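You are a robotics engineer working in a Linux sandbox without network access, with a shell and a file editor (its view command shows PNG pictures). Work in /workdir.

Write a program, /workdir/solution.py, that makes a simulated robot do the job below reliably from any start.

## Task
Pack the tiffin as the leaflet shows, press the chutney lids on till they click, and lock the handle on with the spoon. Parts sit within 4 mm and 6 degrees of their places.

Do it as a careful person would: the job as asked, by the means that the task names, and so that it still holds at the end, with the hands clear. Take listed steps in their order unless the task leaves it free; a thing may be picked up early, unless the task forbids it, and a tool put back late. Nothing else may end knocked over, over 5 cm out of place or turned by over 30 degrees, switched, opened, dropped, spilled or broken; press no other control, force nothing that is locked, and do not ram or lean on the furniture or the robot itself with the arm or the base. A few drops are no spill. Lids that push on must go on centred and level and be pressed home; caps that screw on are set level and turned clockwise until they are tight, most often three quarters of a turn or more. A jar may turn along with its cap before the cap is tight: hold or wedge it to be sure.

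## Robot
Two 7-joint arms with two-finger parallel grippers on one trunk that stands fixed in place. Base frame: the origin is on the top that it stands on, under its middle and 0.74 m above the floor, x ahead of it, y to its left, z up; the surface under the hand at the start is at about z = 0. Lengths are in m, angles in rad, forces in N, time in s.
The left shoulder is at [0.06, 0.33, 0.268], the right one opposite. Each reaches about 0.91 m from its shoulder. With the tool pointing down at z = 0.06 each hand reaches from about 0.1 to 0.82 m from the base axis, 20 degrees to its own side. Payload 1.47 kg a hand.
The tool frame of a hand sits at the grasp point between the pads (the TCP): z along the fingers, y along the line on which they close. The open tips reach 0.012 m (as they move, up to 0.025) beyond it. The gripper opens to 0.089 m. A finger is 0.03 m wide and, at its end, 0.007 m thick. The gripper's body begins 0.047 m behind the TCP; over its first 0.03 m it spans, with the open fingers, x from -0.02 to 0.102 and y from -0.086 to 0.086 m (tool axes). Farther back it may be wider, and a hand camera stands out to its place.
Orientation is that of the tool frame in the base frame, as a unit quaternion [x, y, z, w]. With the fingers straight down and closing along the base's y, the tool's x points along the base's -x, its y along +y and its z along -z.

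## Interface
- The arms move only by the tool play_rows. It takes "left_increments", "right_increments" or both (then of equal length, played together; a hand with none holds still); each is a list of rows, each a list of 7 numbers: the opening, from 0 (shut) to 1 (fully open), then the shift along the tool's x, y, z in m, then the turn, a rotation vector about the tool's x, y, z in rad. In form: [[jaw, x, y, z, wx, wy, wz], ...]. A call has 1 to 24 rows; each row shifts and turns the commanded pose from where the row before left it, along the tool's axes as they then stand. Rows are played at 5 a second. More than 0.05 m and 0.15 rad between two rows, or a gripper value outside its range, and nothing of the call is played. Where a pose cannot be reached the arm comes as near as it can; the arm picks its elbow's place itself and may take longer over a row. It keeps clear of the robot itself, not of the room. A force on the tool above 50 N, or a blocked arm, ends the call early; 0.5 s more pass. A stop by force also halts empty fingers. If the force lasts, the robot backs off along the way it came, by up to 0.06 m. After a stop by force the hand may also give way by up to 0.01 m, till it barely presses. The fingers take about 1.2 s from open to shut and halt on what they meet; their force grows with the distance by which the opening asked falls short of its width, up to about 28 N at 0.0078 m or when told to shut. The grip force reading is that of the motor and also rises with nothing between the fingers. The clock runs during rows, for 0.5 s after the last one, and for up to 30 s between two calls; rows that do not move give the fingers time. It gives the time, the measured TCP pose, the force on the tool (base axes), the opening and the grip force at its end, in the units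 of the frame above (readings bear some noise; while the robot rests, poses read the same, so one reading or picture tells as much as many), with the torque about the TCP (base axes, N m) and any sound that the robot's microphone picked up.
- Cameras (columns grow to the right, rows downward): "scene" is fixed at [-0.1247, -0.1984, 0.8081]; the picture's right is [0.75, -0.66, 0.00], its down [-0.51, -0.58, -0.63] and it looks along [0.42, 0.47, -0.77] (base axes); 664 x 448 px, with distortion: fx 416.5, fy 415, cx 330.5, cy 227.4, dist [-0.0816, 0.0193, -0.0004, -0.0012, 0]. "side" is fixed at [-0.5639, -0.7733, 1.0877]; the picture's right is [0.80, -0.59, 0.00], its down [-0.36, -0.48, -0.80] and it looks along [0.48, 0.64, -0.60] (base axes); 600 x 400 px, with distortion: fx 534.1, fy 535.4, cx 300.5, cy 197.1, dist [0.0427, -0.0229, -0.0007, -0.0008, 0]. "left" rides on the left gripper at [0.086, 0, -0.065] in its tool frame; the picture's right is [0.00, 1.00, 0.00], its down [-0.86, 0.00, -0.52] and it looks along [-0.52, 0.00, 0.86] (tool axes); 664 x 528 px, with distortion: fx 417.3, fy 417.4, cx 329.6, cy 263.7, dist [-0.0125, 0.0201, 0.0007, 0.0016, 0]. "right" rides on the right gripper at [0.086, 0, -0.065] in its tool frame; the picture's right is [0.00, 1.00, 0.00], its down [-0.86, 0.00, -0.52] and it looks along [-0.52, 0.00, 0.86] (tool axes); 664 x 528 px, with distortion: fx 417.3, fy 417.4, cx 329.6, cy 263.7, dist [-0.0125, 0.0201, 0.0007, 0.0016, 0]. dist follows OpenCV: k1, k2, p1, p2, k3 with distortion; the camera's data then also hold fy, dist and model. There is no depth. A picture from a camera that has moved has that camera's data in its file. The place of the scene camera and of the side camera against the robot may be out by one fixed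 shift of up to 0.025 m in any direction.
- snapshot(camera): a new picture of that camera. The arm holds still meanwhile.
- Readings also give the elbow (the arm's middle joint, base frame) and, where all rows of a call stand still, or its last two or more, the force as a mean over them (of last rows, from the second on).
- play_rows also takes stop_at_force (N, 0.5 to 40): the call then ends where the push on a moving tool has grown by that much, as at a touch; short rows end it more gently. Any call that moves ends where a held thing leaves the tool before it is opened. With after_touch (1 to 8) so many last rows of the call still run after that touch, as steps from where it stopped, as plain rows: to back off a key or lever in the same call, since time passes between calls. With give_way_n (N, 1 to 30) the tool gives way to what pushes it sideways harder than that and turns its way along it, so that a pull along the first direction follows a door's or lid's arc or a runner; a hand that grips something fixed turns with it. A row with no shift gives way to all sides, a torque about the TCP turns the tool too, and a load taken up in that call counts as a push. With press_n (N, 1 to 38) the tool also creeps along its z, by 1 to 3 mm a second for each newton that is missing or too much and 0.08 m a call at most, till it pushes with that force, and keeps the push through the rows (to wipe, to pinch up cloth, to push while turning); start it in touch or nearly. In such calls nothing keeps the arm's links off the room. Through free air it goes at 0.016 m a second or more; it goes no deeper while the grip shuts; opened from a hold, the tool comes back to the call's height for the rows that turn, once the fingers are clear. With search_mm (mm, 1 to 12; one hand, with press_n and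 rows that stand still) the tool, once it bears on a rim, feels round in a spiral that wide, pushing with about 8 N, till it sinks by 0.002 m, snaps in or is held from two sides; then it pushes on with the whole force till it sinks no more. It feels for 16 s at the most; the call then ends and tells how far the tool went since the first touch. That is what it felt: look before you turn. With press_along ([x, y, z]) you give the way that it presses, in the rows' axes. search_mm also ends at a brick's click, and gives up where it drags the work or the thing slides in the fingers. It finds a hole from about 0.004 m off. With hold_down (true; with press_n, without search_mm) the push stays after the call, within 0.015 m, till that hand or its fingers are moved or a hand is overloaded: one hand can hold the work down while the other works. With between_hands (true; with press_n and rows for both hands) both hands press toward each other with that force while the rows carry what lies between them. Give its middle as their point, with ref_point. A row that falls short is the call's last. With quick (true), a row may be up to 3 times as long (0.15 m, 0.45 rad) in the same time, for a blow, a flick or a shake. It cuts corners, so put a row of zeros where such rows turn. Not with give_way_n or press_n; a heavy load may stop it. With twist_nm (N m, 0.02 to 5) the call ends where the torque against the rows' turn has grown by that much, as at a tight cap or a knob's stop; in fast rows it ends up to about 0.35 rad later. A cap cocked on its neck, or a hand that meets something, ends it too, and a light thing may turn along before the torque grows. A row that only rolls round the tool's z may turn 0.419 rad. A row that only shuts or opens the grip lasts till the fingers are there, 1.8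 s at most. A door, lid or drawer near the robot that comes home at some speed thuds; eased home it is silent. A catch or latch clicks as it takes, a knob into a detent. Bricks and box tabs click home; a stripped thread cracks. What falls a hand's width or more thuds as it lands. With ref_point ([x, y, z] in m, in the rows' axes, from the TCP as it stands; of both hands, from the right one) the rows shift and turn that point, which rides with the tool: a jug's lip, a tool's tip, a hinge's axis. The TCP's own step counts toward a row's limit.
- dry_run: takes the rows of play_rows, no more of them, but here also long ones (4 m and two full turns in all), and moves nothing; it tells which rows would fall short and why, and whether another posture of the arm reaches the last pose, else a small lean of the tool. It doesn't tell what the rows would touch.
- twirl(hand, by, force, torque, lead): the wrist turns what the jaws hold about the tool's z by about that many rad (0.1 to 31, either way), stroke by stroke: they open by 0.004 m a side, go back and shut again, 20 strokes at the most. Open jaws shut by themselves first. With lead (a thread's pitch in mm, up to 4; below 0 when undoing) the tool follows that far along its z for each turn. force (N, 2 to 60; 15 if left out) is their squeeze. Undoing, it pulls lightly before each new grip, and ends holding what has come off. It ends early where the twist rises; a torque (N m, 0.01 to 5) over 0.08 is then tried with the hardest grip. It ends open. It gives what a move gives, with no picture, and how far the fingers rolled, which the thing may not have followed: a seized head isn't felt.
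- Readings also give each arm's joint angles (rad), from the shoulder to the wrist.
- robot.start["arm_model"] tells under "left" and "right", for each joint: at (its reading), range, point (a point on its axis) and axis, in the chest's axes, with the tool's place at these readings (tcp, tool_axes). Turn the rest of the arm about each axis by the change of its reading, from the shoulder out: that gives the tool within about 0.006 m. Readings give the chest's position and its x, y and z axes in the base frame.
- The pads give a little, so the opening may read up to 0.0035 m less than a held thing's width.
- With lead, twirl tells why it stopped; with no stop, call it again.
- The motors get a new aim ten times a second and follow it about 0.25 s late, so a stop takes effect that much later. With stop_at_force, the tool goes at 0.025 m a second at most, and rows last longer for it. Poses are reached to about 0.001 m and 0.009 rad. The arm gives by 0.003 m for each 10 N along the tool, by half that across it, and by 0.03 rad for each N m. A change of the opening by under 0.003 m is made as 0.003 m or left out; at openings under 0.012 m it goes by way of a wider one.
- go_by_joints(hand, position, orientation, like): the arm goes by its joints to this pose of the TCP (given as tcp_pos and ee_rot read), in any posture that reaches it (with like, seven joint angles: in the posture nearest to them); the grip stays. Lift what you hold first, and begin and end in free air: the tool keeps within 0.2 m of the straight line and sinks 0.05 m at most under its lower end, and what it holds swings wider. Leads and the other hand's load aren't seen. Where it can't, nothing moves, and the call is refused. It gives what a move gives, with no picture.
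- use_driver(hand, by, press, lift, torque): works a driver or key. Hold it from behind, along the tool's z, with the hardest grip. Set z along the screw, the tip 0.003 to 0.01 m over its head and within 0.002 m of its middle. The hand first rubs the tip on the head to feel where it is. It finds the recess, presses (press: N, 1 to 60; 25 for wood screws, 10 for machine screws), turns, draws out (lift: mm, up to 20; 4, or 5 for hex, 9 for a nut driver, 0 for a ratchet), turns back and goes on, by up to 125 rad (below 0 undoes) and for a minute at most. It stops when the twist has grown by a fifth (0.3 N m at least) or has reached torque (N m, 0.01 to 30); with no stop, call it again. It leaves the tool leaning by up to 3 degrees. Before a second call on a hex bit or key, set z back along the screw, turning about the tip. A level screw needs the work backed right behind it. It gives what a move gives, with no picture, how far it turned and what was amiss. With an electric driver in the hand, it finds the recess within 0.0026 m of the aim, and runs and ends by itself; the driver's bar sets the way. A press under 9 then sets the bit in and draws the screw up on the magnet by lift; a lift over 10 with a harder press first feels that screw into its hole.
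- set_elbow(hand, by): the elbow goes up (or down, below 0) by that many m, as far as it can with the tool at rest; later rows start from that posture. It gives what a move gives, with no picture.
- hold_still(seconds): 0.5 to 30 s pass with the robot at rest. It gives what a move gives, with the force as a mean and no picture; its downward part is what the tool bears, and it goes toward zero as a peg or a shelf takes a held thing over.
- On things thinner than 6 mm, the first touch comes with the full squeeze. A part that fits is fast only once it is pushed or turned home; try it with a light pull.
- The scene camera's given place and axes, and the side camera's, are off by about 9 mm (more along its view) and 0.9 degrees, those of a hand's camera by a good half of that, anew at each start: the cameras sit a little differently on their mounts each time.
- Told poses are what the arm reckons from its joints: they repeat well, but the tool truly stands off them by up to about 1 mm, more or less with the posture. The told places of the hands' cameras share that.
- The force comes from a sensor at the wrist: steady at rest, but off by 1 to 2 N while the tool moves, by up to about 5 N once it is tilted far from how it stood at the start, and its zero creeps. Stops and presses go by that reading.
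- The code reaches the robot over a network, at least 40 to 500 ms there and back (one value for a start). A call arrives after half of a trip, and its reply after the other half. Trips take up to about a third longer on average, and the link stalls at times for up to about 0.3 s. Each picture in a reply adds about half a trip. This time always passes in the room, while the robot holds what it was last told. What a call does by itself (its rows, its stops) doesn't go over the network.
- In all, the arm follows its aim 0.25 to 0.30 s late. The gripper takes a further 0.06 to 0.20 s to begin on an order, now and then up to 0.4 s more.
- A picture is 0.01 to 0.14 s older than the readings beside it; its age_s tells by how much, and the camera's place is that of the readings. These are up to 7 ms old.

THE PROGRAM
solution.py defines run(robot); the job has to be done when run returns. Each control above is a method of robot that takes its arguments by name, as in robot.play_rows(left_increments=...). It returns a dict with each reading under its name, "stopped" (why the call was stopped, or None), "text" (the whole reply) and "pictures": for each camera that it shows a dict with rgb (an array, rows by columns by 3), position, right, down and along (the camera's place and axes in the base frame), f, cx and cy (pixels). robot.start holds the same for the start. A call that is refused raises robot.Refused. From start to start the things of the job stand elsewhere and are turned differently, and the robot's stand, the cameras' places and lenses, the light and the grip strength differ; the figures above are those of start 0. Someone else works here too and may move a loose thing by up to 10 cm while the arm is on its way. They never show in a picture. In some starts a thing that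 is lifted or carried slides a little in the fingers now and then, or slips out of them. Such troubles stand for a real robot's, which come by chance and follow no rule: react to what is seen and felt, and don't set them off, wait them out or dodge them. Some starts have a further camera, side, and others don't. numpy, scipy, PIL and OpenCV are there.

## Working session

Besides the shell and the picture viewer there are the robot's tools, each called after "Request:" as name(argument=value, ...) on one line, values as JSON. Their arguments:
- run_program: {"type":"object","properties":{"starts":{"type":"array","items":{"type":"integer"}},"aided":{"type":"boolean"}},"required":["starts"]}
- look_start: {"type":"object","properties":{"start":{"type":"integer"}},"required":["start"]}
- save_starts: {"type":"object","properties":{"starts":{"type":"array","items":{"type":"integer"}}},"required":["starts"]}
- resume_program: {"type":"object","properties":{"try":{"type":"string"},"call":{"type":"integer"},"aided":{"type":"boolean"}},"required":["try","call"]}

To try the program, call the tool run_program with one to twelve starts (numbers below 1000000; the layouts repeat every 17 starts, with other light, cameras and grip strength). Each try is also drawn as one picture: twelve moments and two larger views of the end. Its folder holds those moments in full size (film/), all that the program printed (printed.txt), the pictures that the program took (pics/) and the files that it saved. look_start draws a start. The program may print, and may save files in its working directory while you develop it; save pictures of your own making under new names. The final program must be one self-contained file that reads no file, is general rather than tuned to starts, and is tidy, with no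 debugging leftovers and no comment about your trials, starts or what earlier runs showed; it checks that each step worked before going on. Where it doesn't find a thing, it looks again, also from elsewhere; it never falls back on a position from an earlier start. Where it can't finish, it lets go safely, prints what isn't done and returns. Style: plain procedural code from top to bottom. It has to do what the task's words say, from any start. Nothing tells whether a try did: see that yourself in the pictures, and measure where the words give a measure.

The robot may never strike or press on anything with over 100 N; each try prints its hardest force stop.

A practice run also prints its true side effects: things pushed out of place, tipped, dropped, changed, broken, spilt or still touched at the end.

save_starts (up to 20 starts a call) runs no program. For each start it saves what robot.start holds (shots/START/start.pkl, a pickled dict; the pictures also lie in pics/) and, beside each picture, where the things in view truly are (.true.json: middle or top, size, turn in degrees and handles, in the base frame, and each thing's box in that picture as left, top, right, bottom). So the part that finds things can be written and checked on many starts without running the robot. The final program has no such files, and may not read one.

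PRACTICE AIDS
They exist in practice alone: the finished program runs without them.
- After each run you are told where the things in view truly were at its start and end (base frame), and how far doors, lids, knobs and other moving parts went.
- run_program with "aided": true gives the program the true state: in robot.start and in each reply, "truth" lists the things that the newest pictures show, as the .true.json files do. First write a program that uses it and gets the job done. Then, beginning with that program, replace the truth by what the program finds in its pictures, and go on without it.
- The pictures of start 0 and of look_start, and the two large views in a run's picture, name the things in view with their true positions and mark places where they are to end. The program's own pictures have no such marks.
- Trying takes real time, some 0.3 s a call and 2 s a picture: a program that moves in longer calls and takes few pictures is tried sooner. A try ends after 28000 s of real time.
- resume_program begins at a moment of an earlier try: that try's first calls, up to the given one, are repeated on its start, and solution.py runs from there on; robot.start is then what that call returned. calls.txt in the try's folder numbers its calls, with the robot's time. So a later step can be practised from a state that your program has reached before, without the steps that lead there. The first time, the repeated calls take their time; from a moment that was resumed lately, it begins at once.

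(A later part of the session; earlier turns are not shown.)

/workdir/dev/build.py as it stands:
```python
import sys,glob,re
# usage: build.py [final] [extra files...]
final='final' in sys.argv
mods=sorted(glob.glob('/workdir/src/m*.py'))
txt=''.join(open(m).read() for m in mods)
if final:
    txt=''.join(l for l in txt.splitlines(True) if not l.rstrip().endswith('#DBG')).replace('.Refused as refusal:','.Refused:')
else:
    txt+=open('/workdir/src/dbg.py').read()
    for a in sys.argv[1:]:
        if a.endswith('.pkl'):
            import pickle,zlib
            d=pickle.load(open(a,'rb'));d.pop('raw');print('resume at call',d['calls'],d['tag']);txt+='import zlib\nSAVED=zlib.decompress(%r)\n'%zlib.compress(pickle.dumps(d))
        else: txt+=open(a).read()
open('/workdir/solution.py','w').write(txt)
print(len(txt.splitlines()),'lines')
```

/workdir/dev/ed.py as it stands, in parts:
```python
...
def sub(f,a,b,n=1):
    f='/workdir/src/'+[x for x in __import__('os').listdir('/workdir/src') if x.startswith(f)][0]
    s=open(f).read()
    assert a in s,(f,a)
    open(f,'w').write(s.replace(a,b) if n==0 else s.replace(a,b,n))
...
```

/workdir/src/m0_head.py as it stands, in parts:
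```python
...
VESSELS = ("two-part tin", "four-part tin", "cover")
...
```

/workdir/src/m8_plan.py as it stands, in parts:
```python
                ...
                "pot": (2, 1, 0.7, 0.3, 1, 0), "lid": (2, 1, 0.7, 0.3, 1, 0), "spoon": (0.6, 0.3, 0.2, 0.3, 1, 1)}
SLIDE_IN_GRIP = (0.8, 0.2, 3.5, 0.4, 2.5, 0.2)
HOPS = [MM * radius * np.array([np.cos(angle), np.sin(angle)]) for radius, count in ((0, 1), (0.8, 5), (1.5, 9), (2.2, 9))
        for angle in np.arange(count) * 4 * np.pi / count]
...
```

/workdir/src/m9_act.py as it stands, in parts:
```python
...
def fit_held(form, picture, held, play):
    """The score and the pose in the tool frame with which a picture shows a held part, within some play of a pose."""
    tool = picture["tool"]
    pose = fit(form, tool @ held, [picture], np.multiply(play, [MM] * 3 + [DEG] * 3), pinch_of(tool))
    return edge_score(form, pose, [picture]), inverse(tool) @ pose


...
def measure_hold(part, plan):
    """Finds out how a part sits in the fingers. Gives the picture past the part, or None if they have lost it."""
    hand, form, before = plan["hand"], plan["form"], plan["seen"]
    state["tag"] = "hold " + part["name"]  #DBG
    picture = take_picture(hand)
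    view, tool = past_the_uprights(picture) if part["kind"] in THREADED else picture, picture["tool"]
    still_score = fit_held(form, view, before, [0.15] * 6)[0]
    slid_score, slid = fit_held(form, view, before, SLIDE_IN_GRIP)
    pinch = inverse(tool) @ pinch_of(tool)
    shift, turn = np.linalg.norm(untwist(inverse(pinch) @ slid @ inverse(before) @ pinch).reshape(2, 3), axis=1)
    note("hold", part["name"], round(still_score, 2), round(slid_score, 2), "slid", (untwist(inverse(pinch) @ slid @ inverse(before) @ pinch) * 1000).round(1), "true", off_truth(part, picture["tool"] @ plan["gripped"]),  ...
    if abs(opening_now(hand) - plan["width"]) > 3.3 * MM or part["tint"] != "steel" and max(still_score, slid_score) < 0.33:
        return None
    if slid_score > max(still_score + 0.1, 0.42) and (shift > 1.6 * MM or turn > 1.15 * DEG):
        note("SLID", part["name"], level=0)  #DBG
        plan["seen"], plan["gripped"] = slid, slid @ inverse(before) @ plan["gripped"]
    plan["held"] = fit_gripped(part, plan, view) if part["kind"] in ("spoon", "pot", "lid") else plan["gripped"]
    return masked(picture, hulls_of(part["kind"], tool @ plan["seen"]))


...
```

```bash
cd /workdir && cat src/m5*.py; cat dev/t_top.py; cat dev/t_93.py; cat dev/x_93.py; cat dev/ed.py
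```

```text
# ---------------------------------------------------------------- finding parts in pictures

def likeness(rgb, tint):
    red, green, red_spread, green_spread = TINTS[tint]
    colour = shares(rgb)
    return np.exp(-0.5 * (((colour[..., 0] - red) / red_spread) ** 2 + ((colour[..., 1] - green) / green_spread) ** 2))


def edge_field(rgb, faint):
    """The way across the edge at each pixel as a doubled angle; its length nears 1 where the edge is plain."""
    across, down = (cv2.Scharr(rgb, cv2.CV_32F, *order, scale=1 / 32) for order in ((1, 0), (0, 1)))
    xx, yy, xy = (cv2.transform(a * b, np.ones((1, 3))) for a, b in ((across, across), (down, down), (across, down)))
    return np.dstack([xx - yy, 2 * xy]) / (xx + yy + faint ** 2)[..., None]


def by_colour(picture):
    """The picture with its changes of brightness played down, so that shade and bare steel show little edge."""
    rgb = np.float32(400 * shares(picture["rgb"]) + 0.3 * picture["rgb"])
    return dict(picture, rgb=rgb, field=edge_field(rgb, 8))


def doubled(normals):
    return np.c_[normals[:, 0] ** 2 - normals[:, 1] ** 2, 2 * normals[:, 0] * normals[:, 1]]


def behind_wall(points, eye, pose, height):
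    """Which points the round wall of a tin, or of the stack, hides from the eye."""
    start = moved(inverse(pose), points)
    way = moved(inverse(pose), eye) - start
    a, b = (way[:, :2] ** 2).sum(axis=1) + 1e-12, (way[:, :2] * start[:, :2]).sum(axis=1)
    root = b * b - a * ((start[:, :2] ** 2).sum(axis=1) - 0.0585 ** 2)
    crossings = (-b + np.sqrt(np.maximum(root, 0)) * np.array([[1], [-1]])) / a
    return (root > 0) & np.any((crossings > 0) & (start[:, 2] + crossings * way[:, 2] < height), axis=0)


def in_view(picture, points, walls=()):
    """Which points a picture shows, past its own walls and some more."""
    shown = sample(picture["seen"], project(picture, points)) > 0
    for wall in [*picture.get("walls", ()), *walls]:
        shown &= ~behind_wall(points, picture["pose"][:3, 3], *wall)
    return shown


def facing(picture, pose):
    """How squarely a pose's z axis points at a picture's camera, from -1 to 1."""
    eye = moved(inverse(pose), picture["pose"][:3, 3])
    return eye[2] / np.linalg.norm(eye)


def edges_in_view(form, pose, picture):
    """The edge points of a part that a picture shows, in the part's frame, and the way across each in the picture."""
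    outlines = []
    for body in form["bodies"]:
        corners = cv2.convexHull(np.float32(project(picture, moved(pose, body))), returnPoints=False).ravel()
        outlines.append(body[np.r_[corners, corners[0]]])
    edges = dotted(outlines, 2 * MM if len(outlines) == 1 else 10 * MM)
    if not outlines or facing(picture, pose @ at(z=form["top"])) > 0:
        edges = np.vstack([form["edges"], form["details"], edges])
    points = moved(pose, edges[:, :3])
    pixels = project(picture, points)
    along = project(picture, moved(pose, edges[:, :3] + 0.2 * MM * edges[:, 3:])) - pixels
    shown = in_view(picture, points, [(pose, form["top"] - MM)] if form["plan"][0, 2] == 60 * MM else [])
    normals = along[:, ::-1] * (1, -1) / (np.linalg.norm(along, axis=1, keepdims=True) + 1e-9)
    return edges[shown], normals[shown]


def views_of(form, pose, pictures):
    views = [(picture, *edges_in_view(form, pose, picture)) for picture in pictures]
    return [(picture, edges[:, :3], normals) for picture, edges, normals in views if len(edges) >= 8]


def edge_scores(views, poses):
    """How well the edges agree with the pictures, from 0 to 1, for each of several nearby poses."""
    total = np.zeros(len(poses))
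    for picture, points, normals in views:
        pixels = project(picture, points @ poses[:, :3, :3].transpose(0, 2, 1) + poses[:, None, :3, 3])
        total += (sample(picture["field"], pixels) * doubled(normals)).sum(axis=(1, 2))
    return total / max(16, sum(len(points) for _, points, _ in views))


def edge_score(form, pose, pictures):
    return edge_scores(views_of(form, pose, pictures), pose[None])[0]


def tint_score(form, tint, pose, pictures):
    values, points = [np.zeros(1)], moved(pose, form["patch"])
    for picture in pictures:
        values.append(likeness(sample(picture["rgb"], project(picture, points)), tint)[in_view(picture, points)])
    return np.concatenate(values).mean()


def nearest_edges(picture, pixels, normals, reach):
    """How far along each normal the picture's edge lies, in pixels, and how plain it is."""
    steps = np.arange(-2 * reach - 1, 2 * reach + 1.1, 0.25)
    profile = sample(picture["rgb"], pixels[:, None] + steps[:, None] * normals[:, None])
    slope = np.linalg.norm(ndimage.gaussian_filter1d(profile, 2, axis=1, order=1, mode="nearest"), axis=2) * 4
    before, here, after = slope[:, :-2], slope[:, 1:-1], slope[:, 2:]
    merit = ((here >= before) & (here > after)) * here / (here + 12) * np.exp(-0.5 * (steps[1:-1] / reach) ** 2)
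    best = (np.arange(len(pixels)), merit.argmax(axis=1))
    between = (after[best] - before[best]) / (2 * (2 * here[best] - before[best] - after[best]) + 1e-6)
    plain = (merit[best] > 0) * here[best] ** 2 / (here[best] ** 2 + 40)
    return steps[1:-1][best[1]] + 0.25 * np.clip(between, -1, 1), plain


def as_seen(form, pose, picture):
    """A part's shape made of the very edges that a picture shows along its own; a later picture then tells how it moved."""
    edges, normals = edges_in_view(form, pose, picture)
    pixels, lens, found = project(picture, moved(pose, edges[:, :3])), inverse(picture["pose"]) @ pose, []
    across = normals @ lens[:2, :3] * moved(lens, edges[:, :3])[:, 2:] / picture["lens"][0, 0]
    for start in range(-12, 13, 4):
        steps, plain = nearest_edges(picture, pixels + start * normals, normals, 1.5)
        found.append(np.c_[edges[:, :3] + (start + steps)[:, None] * across, edges[:, 3:]][(plain > 0.5) & (abs(steps) < 2)])
    return dict(form, edges=np.vstack(found), details=edges[:0], bodies=[])


def fit(form, pose, pictures, spread, pivot=None):
    """Moves a part's pose until its edges lie on those of the pictures.

    spread is how far it may be off: three shifts and three turns in the axes of pivot.
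    """
    pivot, spread = pose if pivot is None else pivot, np.array(spread) + 1e-7
    rest = inverse(pivot) @ pose
    views, chance, six = views_of(form, pose, pictures), np.random.default_rng(0), np.zeros(6)
    scatters = [chance.normal(size=(300, 6)) * width for width in (1, 0.7, 0.4, 0.25, 0.15, 0.08)]
    for steps in scatters + [np.outer(np.linspace(-2.5, 2.5, 100), np.eye(6)[5])]:
        tries = six + np.vstack([np.zeros(6), steps]) * spread
        poses = np.tile(np.eye(4), (len(tries), 1, 1))
        poses[:, :3, 3], poses[:, :3, :3] = tries[:, :3], Rotation.from_rotvec(tries[:, 3:]).as_matrix()
        six = tries[(edge_scores(views, pivot @ poses @ rest) - 0.003 * ((tries / spread) ** 2).sum(axis=1)).argmax()]
    for reach in (2.5, 2, 1.5, 1.5):
        poses = [pivot @ twist(six + change) @ rest for change in np.vstack([np.zeros(6), np.diag(spread) * 0.01])]
        rows = [np.zeros((0, 8))]
        for picture, points, normals in views_of(form, poses[0], pictures):
            pixels = np.array([project(picture, moved(nearby, points)) for nearby in poses])
            slopes = ((pixels[1:] - pixels[0]) * normals).sum(axis=2).T * 100
            rows.append(np.column_stack([slopes, *nearest_edges(picture, pixels[0], normals, reach)]))
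        rows, step = np.vstack(rows), np.zeros(6)
        for _ in range(5):
            weight = rows[:, 7] / (1 + ((rows[:, 6] - rows[:, :6] @ step) / (0.5 * reach)) ** 2)
            weighted = rows[:, :6].T * weight
            step = np.linalg.solve(weighted @ rows[:, :6] + np.eye(6), weighted @ rows[:, 6] - six / spread)
        six = six + step * spread
    return pivot @ twist(six) @ rest


def level_spread(form, shift, rise=0.0):
    return shift, shift, rise, 0, 0, shift / 0.06 if form["period"] else 0


def fit_turn(form, pose, pictures):
    """The pose of a round part on a known spot, whichever way its ears, dividers or uprights point."""
    turned = [pose @ at(yaw=yaw) for yaw in np.arange(-90, 90, 1.5) * DEG]
    scores = np.array([edge_score(form, guess, pictures) for guess in turned])
    peaks = np.argsort(scores * (scores == ndimage.maximum_filter1d(scores, 9, mode="wrap")))[-3:]
    return max((fit(form, turned[peak], pictures, level_spread(form, 1.5 * MM, 0.3 * MM)) for peak in peaks),
               key=lambda fitted: edge_score(form, fitted, pictures))


def best_views(pictures, pose, count=5):
    """The pictures that see a place from nearest and steepest."""
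    def cost(picture):
        way = picture["pose"][:3, 3] - pose[:3, 3]
        return way @ way / way[2]
    near = moved(pose, ring(0.03, 0.02)[::9])
    return sorted((picture for picture in pictures if sample(picture["seen"], project(picture, near)).mean() > 0.6),
                  key=cost)[:count]


def likely_places(form, tint, pictures, box, floor, count):
    """Rough poses at which the pictures, laid flat at the part's height, show its outline and its colour."""
    step = 1.5 * MM
    size = int((np.hypot(*form["plan"][:, :2].T) + form["plan"][:, 2]).max() / step) + 3
    grid = level_grid(np.add(box, np.array([-1, 1, -1, 1]) * size * step), floor + form["level"], step).astype(np.float32)
    layers, weights = np.zeros(grid.shape, np.float32), np.full(grid.shape[:2], 0.05, np.float32)
    for picture in pictures:
        eye = picture["pose"][:3, 3]
        near = np.ix_(abs(grid[:, 0, 1] - eye[1]) < 0.4, abs(grid[0, :, 0] - eye[0]) < 0.4)
        if min(grid[near].shape) < 3:
            continue
        pixels = project(picture, grid[near])
        flat = cv2.GaussianBlur(sample(picture["rgb"], pixels), (0, 0), 0.6)
        weight = sample(picture["seen"], pixels) * ((eye[2] - grid[0, 0, 2]) / np.linalg.norm(grid[near] - eye, axis=2)) ** 4
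        layers[near] += np.dstack([edge_field(flat, 8), likeness(flat, tint)]) * weight[..., None]
        weights[near] += weight
    layers = cv2.split(layers / weights[..., None])
    outlines = [body[np.r_[corners, corners[0]]] for body in form["bodies"]
                for corners in [cv2.convexHull(np.float32(body[:, :2]), returnPoints=False).ravel()]]
    edges = form["edges"][abs(form["edges"][:, 2] - form["level"]) < 2 * MM]
    edges = dotted(outlines, 2 * MM) if len(outlines) == 1 else np.vstack(
        [edges, form["details"][(abs(form["details"][:, 2] - form["level"]) < 5 * MM) & (len(form["plan"]) > 3)][::2]])
    best, best_yaw = np.zeros(weights.shape), np.zeros(weights.shape)
    for yaw in np.arange(0, form["period"], 2 / size) if len(form["plan"]) > 3 else [0.0]:
        stencil = np.zeros((2 * size + 1, 2 * size + 1, 3), np.float32)
        cells = np.int32(np.round(moved(at(yaw=yaw), edges[:, :3]) / step)) + size
        np.add.at(stencil[..., :2], (cells[:, 1], cells[:, 0]), -doubled(moved(at(yaw=yaw), edges[:, 3:])) / len(cells))
        cells = np.int32(np.round(moved(at(yaw=yaw), form["patch"]) / step)) + size
        np.add.at(stencil[..., 2], (cells[:, 1], cells[:, 0]), 1 / len(cells))
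        first, second, colour = (cv2.filter2D(layer, -1, mask, borderType=cv2.BORDER_CONSTANT)
                                 for layer, mask in zip(layers, cv2.split(stencil)))
        score = (first + second) * (colour + 0.1)
        best_yaw[score > best] = yaw
        best = np.maximum(best, score)
    peaks = np.argwhere((best == ndimage.maximum_filter(best, 15)) & (best > 0.04))
    peaks = sorted(map(tuple, peaks), key=lambda peak: -best[peak])[:count]
    return [at(*grid[peak][:2], floor, best_yaw[peak]) for peak in peaks]


def hulls_of(kind, pose):
    """Convex pieces that cover a part, as corner points."""
    return [moved(pose, np.vstack([ring(radius, 0), ring(radius, top)]) + (x, y, 0))
            for x, y, radius, top in SHAPES[kind]["plan"]]


def lowest_of(kind, pose):
    return np.vstack(hulls_of(kind, pose))[:, 2].min()


def tipped(form, tilt):
    """The pose of a round part that touches the ground at some tilt, with its middle over the origin."""
    height = form["top"] / 2 * abs(np.cos(tilt)) + form["plan"][0, 2] * np.sin(tilt)
    return frame((0, 0, height), rot_y(tilt)) @ at(z=-form["top"] / 2)


def hollowness(form, pose, pictures):
    """How many times brighter the rim at the top of a pot or lid looks than what lies just inside it."""
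    rings, ratios = [moved(pose, ring(form["plan"][0, 2] - inset * MM, form["top"])) for inset in (1.2, 4)], []
    for picture in pictures:
        rim, inside = (sample(picture["rgb"], project(picture, points)).max(axis=1) + 1 for points in rings)
        ratios += list((rim / inside)[in_view(picture, rings[0]) & (facing(picture, pose) > 0.25)])
    return np.median(ratios) if len(ratios) > 30 else 1.02


def right_way_round(kind, pose, pictures):
    """The pose, but that of a pot or lid with its y axis level, and turned over if its hollow shows at the wrong end."""
    if kind not in CUPS:
        return pose
    pose = pose @ at(yaw=np.arctan2(pose[2, 1], pose[2, 0]))
    ends = (pose, pose @ tipped(SHAPES[kind], np.pi))
    return (max if kind == "pot" else min)(ends, key=lambda end: hollowness(SHAPES[kind], end, pictures))


def fit_askew(kind, pose, pictures):
    """The score and the pose, near a level one, of a part that may rest or lean on something, or lie on its side."""
    form, fits = SHAPES[kind], [(0, pose)]
    tilts, step, play = ((0,), 360, 0) if kind == "laddu" else ((12, 40, 90), 30, 9) if kind in CUPS else ((6, 18), 60, 4)
    for tilt, way in itertools.product(tilts, np.arange(0, 360, step) * DEG):
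        start = pose @ at(yaw=way) @ tipped(form, tilt * DEG) @ at(yaw=-way)
        askew = fit(form, start, pictures, [3 * MM] * 3 + [play * DEG] * 3, start @ at(z=form["top"] / 2))
        if lowest_of(kind, askew) > pose[2, 3] - 4 * MM:
            fits.append((edge_score(form, askew, pictures), askew))
    return max(fits, key=lambda pair: pair[0])


def detect(kind, tint, pictures, box, floor, count, fallen=False):
    """Sightings (score, pose) of a kind of part that stands, or has fallen, on a level within a box, best first."""
    form, found = SHAPES[kind], []
    for pose in likely_places(form, tint, pictures, box, floor, count):
        if gap_to_trunk(pose) < 0:
            continue
        near = best_views(pictures, pose)
        if form["period"] and len(form["plan"]) <= 3:
            pose = fit_turn(form, fit(form, pose, near, (2 * MM, 2 * MM, 0, 0, 0, 0)), near)
        else:
            pose = fit(form, pose, near, level_spread(form, 1.5 * MM, 0.3 * MM))
        score = edge_score(form, pose, near)
        if fallen and len(near) > 1 and score < 0.7 and tint_score(form, tint, pose, near) > 0.3:
            askew_score, askew = fit_askew(kind, pose, near)
            if askew_score > score + 0.1:
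                score, pose = askew_score - 0.05, askew
        score *= min(1, 1.6 * tint_score(form, tint, pose, near))
        if kind.endswith("tin"):
            crossed = edge_score(dict(form, edges=CROSS_EDGES, details=CROSS_EDGES[:0]), pose, near) > 0.3
            score *= crossed == (kind == "four-part tin")
        found.append((score, right_way_round(kind, pose, near) if fallen else pose))
    return sorted(found, key=lambda sighting: -sighting[0])
exec(open('/workdir/dev/t_map2.py').read().split("if __name__")[0])
import re
def pairs(run):
    L=[int(re.search(r'picture (\d+)',l).group(1)) for l in open(f'runs/{run}/log.txt') if 'picture' in l and 'inspect' in l]
    return [(a,b) for a,b in zip(L[::2],L[1::2]) if b==a+1]
def search_pics(run):
    return [int(re.search(r'picture (\d+)',l).group(1)) for l in open(f'runs/{run}/log.txt') if 'picture' in l and 'search' in l]
if __name__=='__main__':
  for run in sys.argv[1:]:
    seen=set()
    for a,b in pairs(run):
        load(f'runs/{run}/p{b:03d}.pkl');key=sum(q['packed'] for q in state['parts'].values())
        if key in seen:continue
        seen.add(key);P=[loadp(f'runs/{run}/p{n:03d}.pkl') for n in (a,b)];top=top_vessel();true=top['pose'].copy()
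        S=sightings_of(top,P,box_round(true,.14));s,p=max(S,key=lambda a:a[0],default=(0,true));V=best_views(P,true)
        print(run[-2:],key,top['name'],round(s,2),round(apart(p,true)*1000,1),round((yaw_of(inverse(true)@p)/DEG+90)%180-90),'edge %.2f tint %.2f cross %.2f'%(edge_score(top['form'],true,V),tint_score(top['form'],'steel',true,V),edge_score(dict(top['form'],edges=CROSS_EDGES,details=CROSS_EDGES[:0]),true,V)),flush=True)
exec(open('/workdir/dev/t_map2.py').read().split("if __name__")[0])
load('runs/068_start93/p150.pkl')
def pic(f):
    r=pickle.load(open(f,'rb'));state['now'].update({k:v for k,v in r.items() if k.startswith('left')});state['truth']=r['truth']
    return develop(r['pictures']['left'],'left',tool_now('left'),opening_now('left'))
part=state['parts']['cover'];A=pic('runs/069_start93/start.pkl');B=pic('runs/070_start93/start.pkl')
plan=dict(hand='left',gripped=inverse(A['tool'])@raised(part['pose'],.006),width=.0044,tight=0)
plan["seen"]=fit_gripped(part,plan,A);plan['form']=as_seen(part['form'],A['tool']@plan['seen'],A)
def report(P,form=None):
    view=past_the_uprights(P);tool=P['tool'];pinch=inverse(tool)@pinch_of(tool);out=[]
    for play in ([.15]*6,SLIDE_IN_GRIP,(0.8,0.2,3.5,2.5,2.5,0.2),(2,1,4,3,3,1)):
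        s,slid=fit_held(form or plan['form'],view,plan['seen'],play);d=untwist(inverse(pinch)@slid@inverse(plan['seen'])@pinch)
        print(play,round(s,2),(d[:3]*1000).round(1),(d[3:]/DEG).round(1),off_truth(part,tool@slid@inverse(plan['seen'])@plan['gripped']));out.append(slid)
    return out
if __name__=='__main__':
    S=report(B);print();report(B,part['form'])
    tile([A['raw'][::-1,::-1],B['raw'][::-1,::-1]],2)

def run(robot):
    restore(robot,SAVED);state['at work']='left';state['jaw']['left']=.014;state['aim']={h:tool_now(h) for h in HANDS};state['calls']=0
    state['parts']['cover']['lost']=True;c=state['parts']['carrier'];relocate(c,at(.013,.006)@c['pose']@at(yaw=12*DEG))
    real=find_again
    def once(part,hand):
        note('find_again',part['name'],level=-1)
        state['n']=state.get('n',0)+1
        if state['n']>1:raise StopIteration
        return real(part,hand)
    globals()['find_again']=once
    try:print(inspect_stack('left'))
    except StopIteration:pass

import re
def sub(f,a,b,n=1):
    f='/workdir/src/'+[x for x in __import__('os').listdir('/workdir/src') if x.startswith(f)][0]
    s=open(f).read()
    assert a in s,(f,a)
    open(f,'w').write(s.replace(a,b) if n==0 else s.replace(a,b,n))
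def put(text,after=None):
    """replace top-level functions by name in src; new ones go after the previous one"""
    import glob
    for block in re.split(r'\n\n\n(?=def )',text.strip('\n')):
        name=re.match(r'def (\w+)',block).group(1);done=False
        for target in (name,after):
            for f in glob.glob('/workdir/src/m*.py'):
                s=open(f).read()
                m=re.search(r'^def %s\(.*?(?=\n\n\n|\n?\Z)'%target,s,re.S|re.M)
                if m:
                    open(f,'w').write(s[:m.start()]+(block if target==name else m.group(0)+'\n\n\n'+block)+s[m.end():]);done=True;break
            if done:break
        assert done,name
        after=name
def drop(name):
    import glob
    for f in glob.glob('/workdir/src/m*.py'):
        s=open(f).read()
        m=re.search(r'^def %s\(.*?(\n\n\n|\Z)'%name,s,re.S|re.M)
        if m: open(f,'w').write(s[:m.start()]+s[m.end():]);return
    assert 0,name
```

```bash
cd /workdir && cat src/m4*.py src/m7*.py; cat dev/t_map2.py | head -30
```

```text
# ---------------------------------------------------------------- the shapes of the parts (drawn in mm)

def ring(radius, z, other_radius=None, x=0.0):
    angles = np.linspace(0, 2 * np.pi, 73)
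    return np.c_[x + radius * np.cos(angles), (other_radius or radius) * np.sin(angles), np.full(73, float(z))]


def oblong(x_from, x_to, y_from, y_to, z):
    return np.array([(x_from, y_from, z), (x_to, y_from, z), (x_to, y_to, z), (x_from, y_to, z), (x_from, y_from, z)])


def mirrored(line, signs=((1, 1), (-1, 1), (1, -1), (-1, -1))):
    return [np.array(line, float) * (x, y, 1) for x, y in signs]


def dotted(lines, gap):
    """Points along some lines, each with its line's direction: rows of x, y, z, dx, dy, dz."""
    rows = [np.zeros((0, 6))]
    for line in lines:
        line = np.array(line, float)
        steps = np.diff(line, axis=0)
        lengths = np.linalg.norm(steps, axis=1) + 1e-9
        ends = np.cumsum(lengths)
        count = max(1, round(ends[-1] / gap))
        along = (np.arange(count) + 0.5) * ends[-1] / count
        index = np.searchsorted(ends, along)
        ways = steps[index] / lengths[index, None]
        rows.append(np.c_[line[index + 1] - ways * (ends[index] - along)[:, None], ways])
    return np.vstack(rows)


def shape(level, plan, patch, edges=(), details=(), bodies=(), period=0.0):
    """A kind of part.

    level: the height of its plainest outline; plan: upright cylinders (x, y, radius, top) that cover it;
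    patch: lines along which it shows its colour; edges and details: its sharp upper edges;
    bodies: convex pieces that show as outlines; period: the turn after which it looks the same.
    """
    return {"level": level * MM, "top": plan[0][3] * MM, "plan": np.array(plan) * MM, "period": period,
            "patch": dotted([np.array(line) * MM for line in patch], 4 * MM)[:, :3],
            "edges": dotted([np.array(line) * MM for line in edges], 4 * MM),
            "details": dotted([np.array(line) * MM for line in details], 1.5 * MM),
            "bodies": [np.array(body) * MM for body in bodies]}


def tin_shape(height, dividers):
    ears = [line for y in (10.2, 12.2) for line in mirrored([(61, y, height - 3), (67.5, y, height - 3)])]
    return shape(height - 1, [(0, 0, 60, height), (57, 0, 15, height), (-57, 0, 15, height)], [ring(35, height)],
                 edges=[ring(57.4, height - 1), ring(60.2, height - 1)] + dividers, details=ears, period=np.pi)


DIVIDER = mirrored([(-52, 1, 24.5), (52, 1, 24.5)], ((1, 1), (1, -1)))
CROSS_DIVIDER = mirrored([(1, 4, 24.5), (1, 52, 24.5)])
CROSS_EDGES = dotted([line * MM for line in CROSS_DIVIDER], 3 * MM)
UPRIGHTS = mirrored([(x, y, z) for x in (61.5, 64.5)
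                     for y, z in ((-9, 3), (-9, 170), (-4, 179), (4, 179), (9, 170), (9, 3))], ((1, 1), (-1, 1)))
SHAPES = {
    "carrier": shape(4, [(0, 0, 66, 4)], [ring(40, 4)], edges=[ring(65, 3.5)[3:34], ring(65, 3.5)[39:70]],
                     details=mirrored(oblong(61.5, 64.5, -4, 4, 179), ((1, 1), (-1, 1))), bodies=UPRIGHTS, period=np.pi),
    "two-part tin": tin_shape(50, DIVIDER),
    "four-part tin": tin_shape(50, DIVIDER + CROSS_DIVIDER),
    "cover": tin_shape(18, []),
    "handle": shape(2.5, [(0, y, 16, 50) for y in (-28, -9, 9, 28)] + [(x, 0, 20, 3) for x in (-60, -30, 30, 60)],
                    mirrored([(35, 8, 2.5), (55, 8, 2.5)]),
                    edges=mirrored([(14, 16, 2.5), (71, 16, 2.5)]) + mirrored([(76, 0, 2.5), (76, 12, 2.5)])
                    + mirrored([(11, 19, 2.5), (11, 37, 2.5)]),
                    details=mirrored(oblong(60, 66, -10.3, 10.3, 2.5), ((1, 1), (-1, 1))), period=np.pi),
    "spoon": shape(2.5, [(x, 0, 8, 7) for x in range(-88, 50, 16)] + [(64, 0, 15, 7), (80, 0, 15, 7)],
                   [[(-80, 0, 2.5), (85, 0, 2.5)]],
                   edges=mirrored([(-88, 4.5, 2.5), (48, 4.5, 2.5)], ((1, 1), (1, -1))),
                   details=[ring(22, 6.5, 14, 72), [(-88.5, 4.5, 2.5), (-94, 2, 2.5), (-94, -2, 2.5), (-88.5, -4.5, 2.5)]],
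                   period=2 * np.pi),
    "roll": shape(11, [(x, 0, 14, 22) for x in range(-30, 31, 10)], [oblong(-32, 32, -6, 6, 15)],
                  bodies=[np.vstack([ring(11, x, 14, 11)[:, ::-1] for x in (-42, 42)])], period=np.pi),
    "laddu": shape(14.5, [(0, 0, 17, 30)], [ring(9, 14.5)],
                   bodies=[np.vstack([ring(16.1 * np.cos(angle), 14.5 + 15 * np.sin(angle))[::2]
                                      for angle in np.linspace(-1.45, 1.45, 17)])]),
    "pot": shape(28, [(0, 0, 20, 28)], [ring(13, 28)], edges=[ring(20, 28)], details=[ring(18.4, 28)],
                 bodies=[np.vstack([ring(18.8, 0), ring(20, 28)])]),
    "lid": shape(9, [(0, 0, 23, 10)], [ring(15, 10)], edges=[ring(21.7, 10)],
                 bodies=[np.vstack([ring(22.7, 0), ring(22.8, 9), ring(21.7, 10)])]),
}
TINTS = {"steel": (0.345, 0.335, 0.045, 0.03), "yellow": (0.47, 0.363, 0.04, 0.022), "orange": (0.55, 0.33, 0.045, 0.03),
         "red": (0.62, 0.21, 0.09, 0.05), "green": (0.29, 0.47, 0.07, 0.07)}


# ---------------------------------------------------------------- the parts and their places

def posts_of(kind, pose):
    """Upright cylinders (x, y, radius, top) that cover a part."""
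    plan = SHAPES[kind]["plan"]
    if kind == "carrier":
        plan = np.vstack([plan, list(itertools.product((0.063, -0.063), (0.005, -0.005), [0.005], [UPRIGHT_TOP]))])
    return np.insert(moved(pose, plan[:, [0, 1, 3]]), 2, plan[:, 2], axis=1)


def known_parts(ignore=()):
    return [part for name, part in state["parts"].items() if name not in ignore and part["pose"] is not None]


def posts_of_things(ignore):
    return np.vstack([np.zeros((0, 4))] + [posts_of(part["kind"], part["pose"]) for part in known_parts(ignore)])


def claim_room():
    """Widens the strip of table in which the arms may go low, so that it takes in all the parts."""
    posts = posts_of_things(())
    state["room"]["clutter"] = min(state["room"]["clutter"], (posts[:, 1] - posts[:, 2]).min() - 0.13)


def part_balls(name, pose):
    """Small balls that cover the underside and the upper edges of a part."""
    points = np.vstack([ring(max(radius * share - 4 * MM, MM), z)[::4 if radius * share > 0.05 else 12] + (x, y, 0)
                        for x, y, radius, top in state["parts"][name]["form"]["plan"]
                        for share, z in [(1, 4 * MM)] + [(0.5, 4 * MM)] * int(radius > 0.03) + [(1, top)] * int(top > 0.04)])
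    return np.c_[moved(pose, points), np.full(len(points), 5 * MM)]


def gap_to_part(part, points):
    """How near some points come to a part. Room above it counts threefold."""
    x, y, z = moved(inverse(part["pose"]), points).T
    kind, plan, radius = part["kind"], part["form"]["plan"], np.hypot(x, y)
    above = 3 * (z - part["form"]["top"])
    if kind in VESSELS:
        gaps = [(abs(radius - 58.5 * MM) - 1.5 * MM, above), (abs(abs(x) - 64 * MM) - 4 * MM, abs(y) - 12 * MM, above)]
        dividers = {"two-part tin": [y], "four-part tin": [x, y], "cover": []}[kind]
        gaps += [(abs(across) - MM, radius - 57 * MM, 3 * (z - 24.5 * MM)) for across in dividers]
    elif kind == "laddu":
        gaps = [(np.hypot(radius, np.maximum(z - 14.5 * MM, 0)) - 16.3 * MM,)]
    elif kind == "roll":
        gaps = [(np.hypot(y, np.maximum(z - 8.5 * MM, 0)) - 14 * MM, abs(x) - 42 * MM)]
    else:
        gaps = [(np.hypot(x - post[0], y - post[1]) - post[2], 3 * (z - post[3])) for post in plan]
    if kind == "carrier":
        gaps.append((abs(abs(x) - 63 * MM) - 1.5 * MM, abs(y) - 9 * MM, z - UPRIGHT_TOP))
    return min(np.max(sides, axis=0).min() for sides in gaps)


def overlaps(kind, pose, others):
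    """Whether a part in this pose would share its room with one of the others."""
    mine = posts_of(kind, pose)
    for other in others:
        posts = posts_of(other["kind"], other["pose"])
        reach = mine[:, None, 2] + posts[:, 2] - np.linalg.norm(mine[:, None, :2] - posts[:, :2], axis=2)
        step = abs(lowest_of(kind, pose) - other["pose"][2, 3])
        if reach.max() > 12 * MM and step < (0.03 if other["tint"] == "steel" else 0.012):
            return True
    return False


def find_parts(pictures):
    """Gives each missing part the best sighting that is left for it, the plainest first; True once none is missing."""
    parts, room = state["parts"].values(), state["room"]
    looks = [(part["kind"], part["tint"]) for part in parts]
    box = (0.03, room["front"], room["left"] - 1.1, room["left"])
    sightings = [(score, pose, look) for look in dict.fromkeys(looks)
                 for score, pose in detect(*look, pictures, box, RESTS_AT.get(look[0], 0), looks.count(look) + 3)]
    for score, pose, look in sorted(sightings, key=lambda sighting: -sighting[0]):
        wanting = [part for part in parts if part["pose"] is None and (part["kind"], part["tint"]) == look]
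        if wanting and score > 0.42 and not overlaps(look[0], pose, known_parts()):
            wanting[0]["pose"] = pose
            note("found", wanting[0]["name"], round(score, 2), pose[:3, 3], round(yaw_of(pose) / DEG, 1), level=2)  #DBG
    return len(known_parts()) == len(parts)


def seat_of(part):
    return state["parts"][part["host"]]["pose"] @ part["place"]


def goal_of(part, share=0.5):
    """Where a part is to lie: on its seat, making up for a share of its tin's offset in the carrier."""
    host = state["parts"][part["host"]]
    return at(*(seat_of(host) - host["pose"])[:2, 3] * share * (host["kind"] in VESSELS)) @ seat_of(part)


def landing_of(part):
    """Where a part is let go: at its goal, but a roll further out, which leaves room for a finger by the divider."""
    return seat_of(part) @ at(y=np.sign(part["place"][1, 3]) * 3.2 * MM) if part["kind"] == "roll" else goal_of(part)


def offset_of(part, share=0.5):
    """The level way from a packed part to its goal; for a lid, that of its pot."""
    part = state["parts"][part["host"]] if part["kind"] == "lid" else part
    return (goal_of(part, share) - part["pose"])[:2, 3]


def error_of(part):
    """How far a packed part lies off its place, be that reckoned from its tin or from the carrier."""
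    return max(np.linalg.norm(offset_of(part, share)) for share in (0, 1))


def is_overturned(part):
    return part["kind"] in CUPS and tilt_of(part["pose"]) > 60 * DEG


def rides_level(part):
    """Whether the tool has to keep its lean while it carries a part."""
    return part["kind"] != "spoon" and tilt_of(part["pose"]) < 25 * DEG


def top_vessel():
    """The tin or cover that was last put into the carrier, or else the carrier."""
    return [part for part in state["parts"].values() if part["packed"] and part["kind"] in VESSELS + ("carrier",)][-1]


def open_parts():
    """The packed parts that no tin covers yet."""
    names = list(state["parts"])
    return [state["parts"][name] for name in names[names.index(top_vessel()["name"]) + 1:] if state["parts"][name]["packed"]]


def relocate(part, pose):
    """Notes a part's new pose; what is packed onto it goes along."""
    change, part["pose"] = pose @ inverse(part["pose"]), pose
    for other in state["parts"].values():
        if other["packed"] and other["host"] == part["name"] and other is not part:
            relocate(other, change @ other["pose"])
exec(open('/workdir/dev/off.py').read())
import time
class R:
    start=pickle.load(open('shots/0/start.pkl','rb'))
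def load(f):
    restore(R,f);d=pickle.load(open(f,'rb'));state['now'].update({h+'_joint angles':d['joints'][h] for h in HANDS});state['offline']=True
def at_stage(run,tag):
    for l in open(f'runs/{run}/log.txt'):
        if 'picture' in l and tag in l:return load(f'runs/{run}/p%03d.pkl'%int(l.split('picture')[1].split()[0]))
if __name__=='__main__':
    plan_relay=lambda part,tilt=0:{'cost':1,'spot':1} if can_be_taken(part) else {'cost':np.inf}
    run=sys.argv[1];at_stage(run,'pick red pot');room=state['room'];print(room['front'],room['left'],np.round(room['leaflets'],3))
    foot,low,high=room['leaflets'][-1];rng=np.random.default_rng(0)
    spots={'wall':(room['front']-.024,low-.15),'corner':(room['front']-.024,low-.04),'edge':(foot+.07,low-.03),'edge0':(foot+.03,low-.01),'foot':(foot-.018,low+.2),'lwall':(.4,room['left']-.024),'pole':(.1,0.0),'rfoot':(.15,-.33)}
    for sn,xy in spots.items():
        out=[]
        for name,tilt in (('red pot',0),('red pot',90),('red pot',90),('red pot',90),('red pot',180),('red lid',0),('red lid',180),('first laddu',0)):
            at_stage(run,'pick '+name);part=state['parts'][name];part['pose']=at(*xy,0,rng.uniform(0,6.28))@tipped(part['form'],tilt*DEG);claim_room()
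            if gaps_round(part,part['pose']).min()<0:out.append('occupied');break
            if name=='first laddu':
                for n in ('second','third','fourth'):del state['parts'][n+' laddu']
            t=time.time();p=choose_plan(part)
            out.append(f"{name[-3:]}{tilt}:"+('NONE' if p['cost']==np.inf else f"drag{(p['way']*1000).round()}" if 'low' in p else 'relay' if p['spot'] is not None else 'ok')+f"({time.time()-t:.0f}s)")
        print(sn,np.round(xy,2),*out,flush=True)
```

```bash
cd /workdir && ls runs/076_start93 | head -50; python3 dev/build.py >/dev/null; time python3 dev/t_top.py 068_start92 2>&1 | tail -20
```

```text
calls.txt
film
film.png
log.txt
p000.pkl
p001.pkl
p002.pkl
p003.pkl
p004.pkl
p005.pkl
p006.pkl
p007.pkl
p008.pkl
p009.pkl
p010.pkl
p011.pkl
p012.pkl
p013.pkl
p014.pkl
p015.pkl
p016.pkl
p017.pkl
p018.pkl
p019.pkl
p020.pkl
p021.pkl
p022.pkl
p023.pkl
p024.pkl
p025.pkl
p026.pkl
p027.pkl
p028.pkl
p029.pkl
p030.pkl
p031.pkl
p032.pkl
p033.pkl
p034.pkl
p035.pkl
p036.pkl
p037.pkl
p038.pkl
p039.pkl
p040.pkl
p041.pkl
p042.pkl
p043.pkl
p044.pkl
p045.pkl
92 1 carrier 0.82 0.4 0 edge 0.78 tint 0.97 cross 0.34
92 2 lower tin 0.87 0.2 1 edge 0.86 tint 0.97 cross -0.17
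92 3 lower tin 0.89 1.0 0 edge 0.76 tint 0.67 cross -0.30
92 4 lower tin 0.54 2.2 -1 edge 0.63 tint 0.37 cross -0.43
92 5 middle tin 0.89 3.6 0 edge 0.50 tint 0.97 cross -0.13
92 6 middle tin 0.88 0.4 0 edge 0.84 tint 0.78 cross -0.17
92 7 middle tin 0.83 0.2 0 edge 0.88 tint 0.57 cross -0.21
92 8 middle tin 0.7 0.1 0 edge 0.88 tint 0.50 cross -0.15
92 9 middle tin 0.67 0.0 0 edge 0.88 tint 0.48 cross -0.10
92 10 upper tin 0.86 3.2 0 edge 0.53 tint 0.96 cross 0.79
92 11 upper tin 0.87 0.3 0 edge 0.84 tint 0.86 cross 0.83
92 12 upper tin 0.87 0.5 0 edge 0.83 tint 0.75 cross 0.90
92 13 upper tin 0.88 0.1 0 edge 0.87 tint 0.72 cross 0.92
92 14 upper tin 0.77 0.5 0 edge 0.81 tint 0.57 cross 0.78
92 15 cover 0.84 0.3 1 edge 0.81 tint 0.97 cross -0.13
92 16 cover 0.56 0.2 -3 edge 0.50 tint 0.97 cross 0.11
92 17 cover 0.53 0.2 -6 edge 0.50 tint 0.95 cross 0.20
real	0m25.407s
user	0m25.172s
sys	0m0.190s
```

```bash
cd /workdir && for f in runs/0[4-6]*/log.txt; do grep -h "lowered" $f | awk '{k=$0; sub(/.*lowered /,"",k); sub(/ \[.*/,"",k); c[k]++} END{for(k in c) if(c[k]>1) printf "%s:%d ",k,c[k]}' ; echo " <- $f"; done 2>/dev/null | grep -v "^ <-" | head -40; cat dev/t_hold.py | head -40; grep -n "lowered cover\|hold cover" runs/068_start93/log.txt | head -70 | cut -c1-210
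```

```text
green pot:3 cover:3  <- runs/042_start35/log.txt
upper tin:3  <- runs/042_start36/log.txt
red lid:3 cover:3  <- runs/042_start40/log.txt
red lid:2  <- runs/042_start41/log.txt
green lid:2 middle tin:2  <- runs/042_start42/log.txt
upper tin:2 middle tin:2 cover:2  <- runs/042_start43/log.txt
upper tin:3 middle tin:3 lower tin:4 cover:9  <- runs/042_start45/log.txt
second roll:97 first roll:218  <- runs/044_start42/log.txt
green lid:4  <- runs/046_start42/log.txt
red lid:3  <- runs/050_start46/log.txt
green lid:4 middle tin:4 cover:2  <- runs/050_start47/log.txt
green lid:2  <- runs/053_start49/log.txt
green lid:3 cover:2  <- runs/054_start51/log.txt
red lid:3 upper tin:5 middle tin:4 cover:13  <- runs/054_start52/log.txt
middle tin:5  <- runs/054_start53/log.txt
red lid:6 green lid:15  <- runs/054_start54/log.txt
lower tin:2  <- runs/054_start55/log.txt
upper tin:3 middle tin:5 cover:3  <- runs/054_start56/log.txt
upper tin:6 cover:3  <- runs/056_start57/log.txt
red lid:6 upper tin:4 handle:3 cover:2  <- runs/056_start58/log.txt
red lid:4 green lid:4  <- runs/056_start59/log.txt
upper tin:7  <- runs/056_start60/log.txt
green lid:6 handle:70 cover:6  <- runs/056_start61/log.txt
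red lid:3 cover:2  <- runs/056_start62/log.txt
red lid:4 middle tin:5  <- runs/057_start60/log.txt
cover:4  <- runs/057_start61/log.txt
green lid:2 upper tin:3 middle tin:3  <- runs/057_start63/log.txt
red lid:4  <- runs/066_start61/log.txt
red lid:4 green pot:5  <- runs/066_start87/log.txt
red lid:4 middle tin:2  <- runs/068_start92/log.txt
green lid:4  <- runs/068_start93/log.txt
exec(open('dev/off.py').read())
import re,multiprocessing as mp
kinds=sys.argv[1].split(',')
def work(run):
    out=[]
    L=[l.split(None,4) for l in open(run+'/log.txt') if re.match(r'\[[\d.]+\]\s+picture',l)]
    L=[(int(l[2]),l[4].strip() if len(l)>4 else '') for l in L]
    for i,(n,tag) in enumerate(L[:-1]):
        if tag.startswith('pick ') and L[i+1][1].startswith('hold '):
            name=tag[5:]
            if not any(k in name for k in kinds):continue
            p=loadp(f'{run}/p{n:03d}.pkl',True);part=state['parts'][name];h=p['hand']
            state['now'][h+'_grip_width']=p['opening']
            plan=dict(hand=h,gripped=inverse(raised(p['tool'],-6*MM))@part['pose'],width=GRIPS[part['kind']]['width'])
            g0=plan['gripped']
            globals()['take_picture']=lambda hand:p
            take_stock(part,plan)
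            lines=[]
            globals()['note']=lambda *a,**k:lines.append(' '.join(map(str,a[2:6])) if a[0]=='hold' else 'SLID')
            s=f"{run[-11:]} {name} pitch {-np.arcsin(p['tool'][2,0])/DEG:.0f} stock {(untwist(inverse(g0)@plan['seen'])*1000).round(1)}"
            j=i+1
            while j<len(L) and L[j][1].startswith('hold ') and j<i+4:
                p=loadp(f'{run}/p{L[j][0]:03d}.pkl',True);state['now'][h+'_grip_width']=p['opening'];state['truth']=None
                r=measure_hold(part,plan)
                s+='\n     '+' '.join(lines)+(' LOST' if r is None else f" held {(untwist(inverse(g0)@plan['held'])*1000).round(1)}");lines.clear();j+=1
            out.append(re.sub(' +',' ',s))
    return out
with mp.Pool(4) as P:
    for o in P.map(work,sorted(glob.glob(sys.argv[2]))):
        for s in o:print(s)
1151:[1936.3]   picture 151 left hold cover
1152:[1936.3]  hold cover -0.06 0.02 slid [  0.1  -0.1   0.3  -2.4 -57.1   0.2] true [ -55.1 -114.5 -192.1] y-87.1 t0/0 0.0
1155:[1939.1]   picture 152 left hold cover
1156:[1939.1]  hold cover -0.03 0.04 slid [  0.5   0.    3.7   6.3 -94.5  -0.7] true [ -54.8 -114.3 -195.1] y-87.1 t0/0 0.0
1206:[2016.4]   picture 162 left hold cover
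1207:[2016.4]  hold cover 0.61 0.62 slid [-0.3  0.5 -0.7 10.3  0.1  0.2] true [ 0.4 -0.1 -1.2] y0.8 t1/0 0.0044
1208:[2016.4]  track carrier 0.53 moved [0.1 0.2 0.  0.  0.  8.3] true [ 0.3 -0.7 -0.2] y-0.5 t0/0 hold cover
1218:[2036.0]  lowered cover [0. 0.] 0.3 at [-0.2 -0.3] lead [ 0.   0.1 -1.1] [ 0.9  1.3 -0.6] [-0.21, 0.1, 0.02]
1219:[2037.1]   picture 163 left hold cover
1220:[2037.1]  hold cover 0.54 0.62 slid [-0.2  0.3 -1.   0.5 -0.   3.4] true [-0.6 -0.8 -1. ] y-0.2 t0/0 0.0044
```

```bash
cd /workdir && python3 dev/build.py >/dev/null && sed -i 's/mp.Pool(4)/mp.Pool(2)/' dev/t_hold.py && time python3 dev/t_hold.py tin,cover 'runs/05[467]_start*' > /tmp/hold_before.txt 2>&1; grep -c "^ " /tmp/hold_before.txt; grep -c SLID /tmp/hold_before.txt
python3 - <<'E'
exec(open('/workdir/dev/ed.py').read())
sub('m8','SLIDE_IN_GRIP = (0.8, 0.2, 3.5, 0.4, 2.5, 0.2)','SLIDE_IN_GRIP = (0.8, 0.2, 3.5, 0.4, 2.5, 0.2)\nSLIDE_ON_RIM = (0.8, 0.2, 3.5, 2.5, 2.5, 0.2)')
sub('m9','fit_held(form, view, before, SLIDE_IN_GRIP)','fit_held(form, view, before, SLIDE_ON_RIM if part["kind"] in VESSELS else SLIDE_IN_GRIP)')
E
python3 dev/build.py >/dev/null; python3 dev/t_hold.py tin,cover 'runs/05[467]_start*' > /tmp/hold_after.txt 2>&1;  grep -c SLID /tmp/hold_after.txt; grep -B3 SLID /tmp/hold_after.txt | cut -c1-190 | head -60
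```

```text
16
0
0
real	0m5.234s
user	0m7.608s
sys	0m0.407s
```

```bash
cd /workdir && head -30 /tmp/hold_after.txt | cut -c1-200; for d in runs/0[4-7]*; do n=$(ls $d/p*.pkl 2>/dev/null | wc -l); [ $n -gt 20 ] && echo -n "$d:$n "; done
```

```text
multiprocessing.pool.RemoteTraceback: 
"""
Traceback (most recent call last):
  File "/workdir/dev/t_hold.py", line 12, in work
    p=loadp(f'{run}/p{n:03d}.pkl',True);part=state['parts'][name];h=p['hand']
  File "<string>", line 6, in loadp
FileNotFoundError: [Errno 2] No such file or directory: 'runs/057_start60/p033.pkl'
"""

The above exception was the direct cause of the following exception:

Traceback (most recent call last):
  File "/workdir/dev/t_hold.py", line 29, in <module>
    for o in P.map(work,sorted(glob.glob(sys.argv[2]))):
             ~~~~~^^^^^^^^^^^^^^^^^^^^^^^^^^^^^^^^^^^^^
FileNotFoundError: [Errno 2] No such file or directory: 'runs/057_start60/p033.pkl'
runs/050_start46:159 runs/050_start47:172 runs/050_start49:118 runs/050_start50:169 runs/053_start49:59 runs/054_start51:178 runs/054_start52:214 runs/054_start53:126 runs/054_start54:171 runs/054_start55:212 runs/054_start56:178 runs/055_start17:89 runs/055_start22:75 runs/055_start3:80 runs/056_start57:172 runs/056_start58:186 runs/056_start59:166 runs/056_start60:177 runs/056_start61:306 runs/056_start62:172 runs/057_start60:139 runs/057_start61:91 runs/057_start63:135 runs/057_start64:113 runs/065_start61:42 runs/065_start87:42 runs/066_start61:76 runs/066_start87:184 runs/068_start92:178 runs/068_start93:180 runs/076_start93:52 
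```

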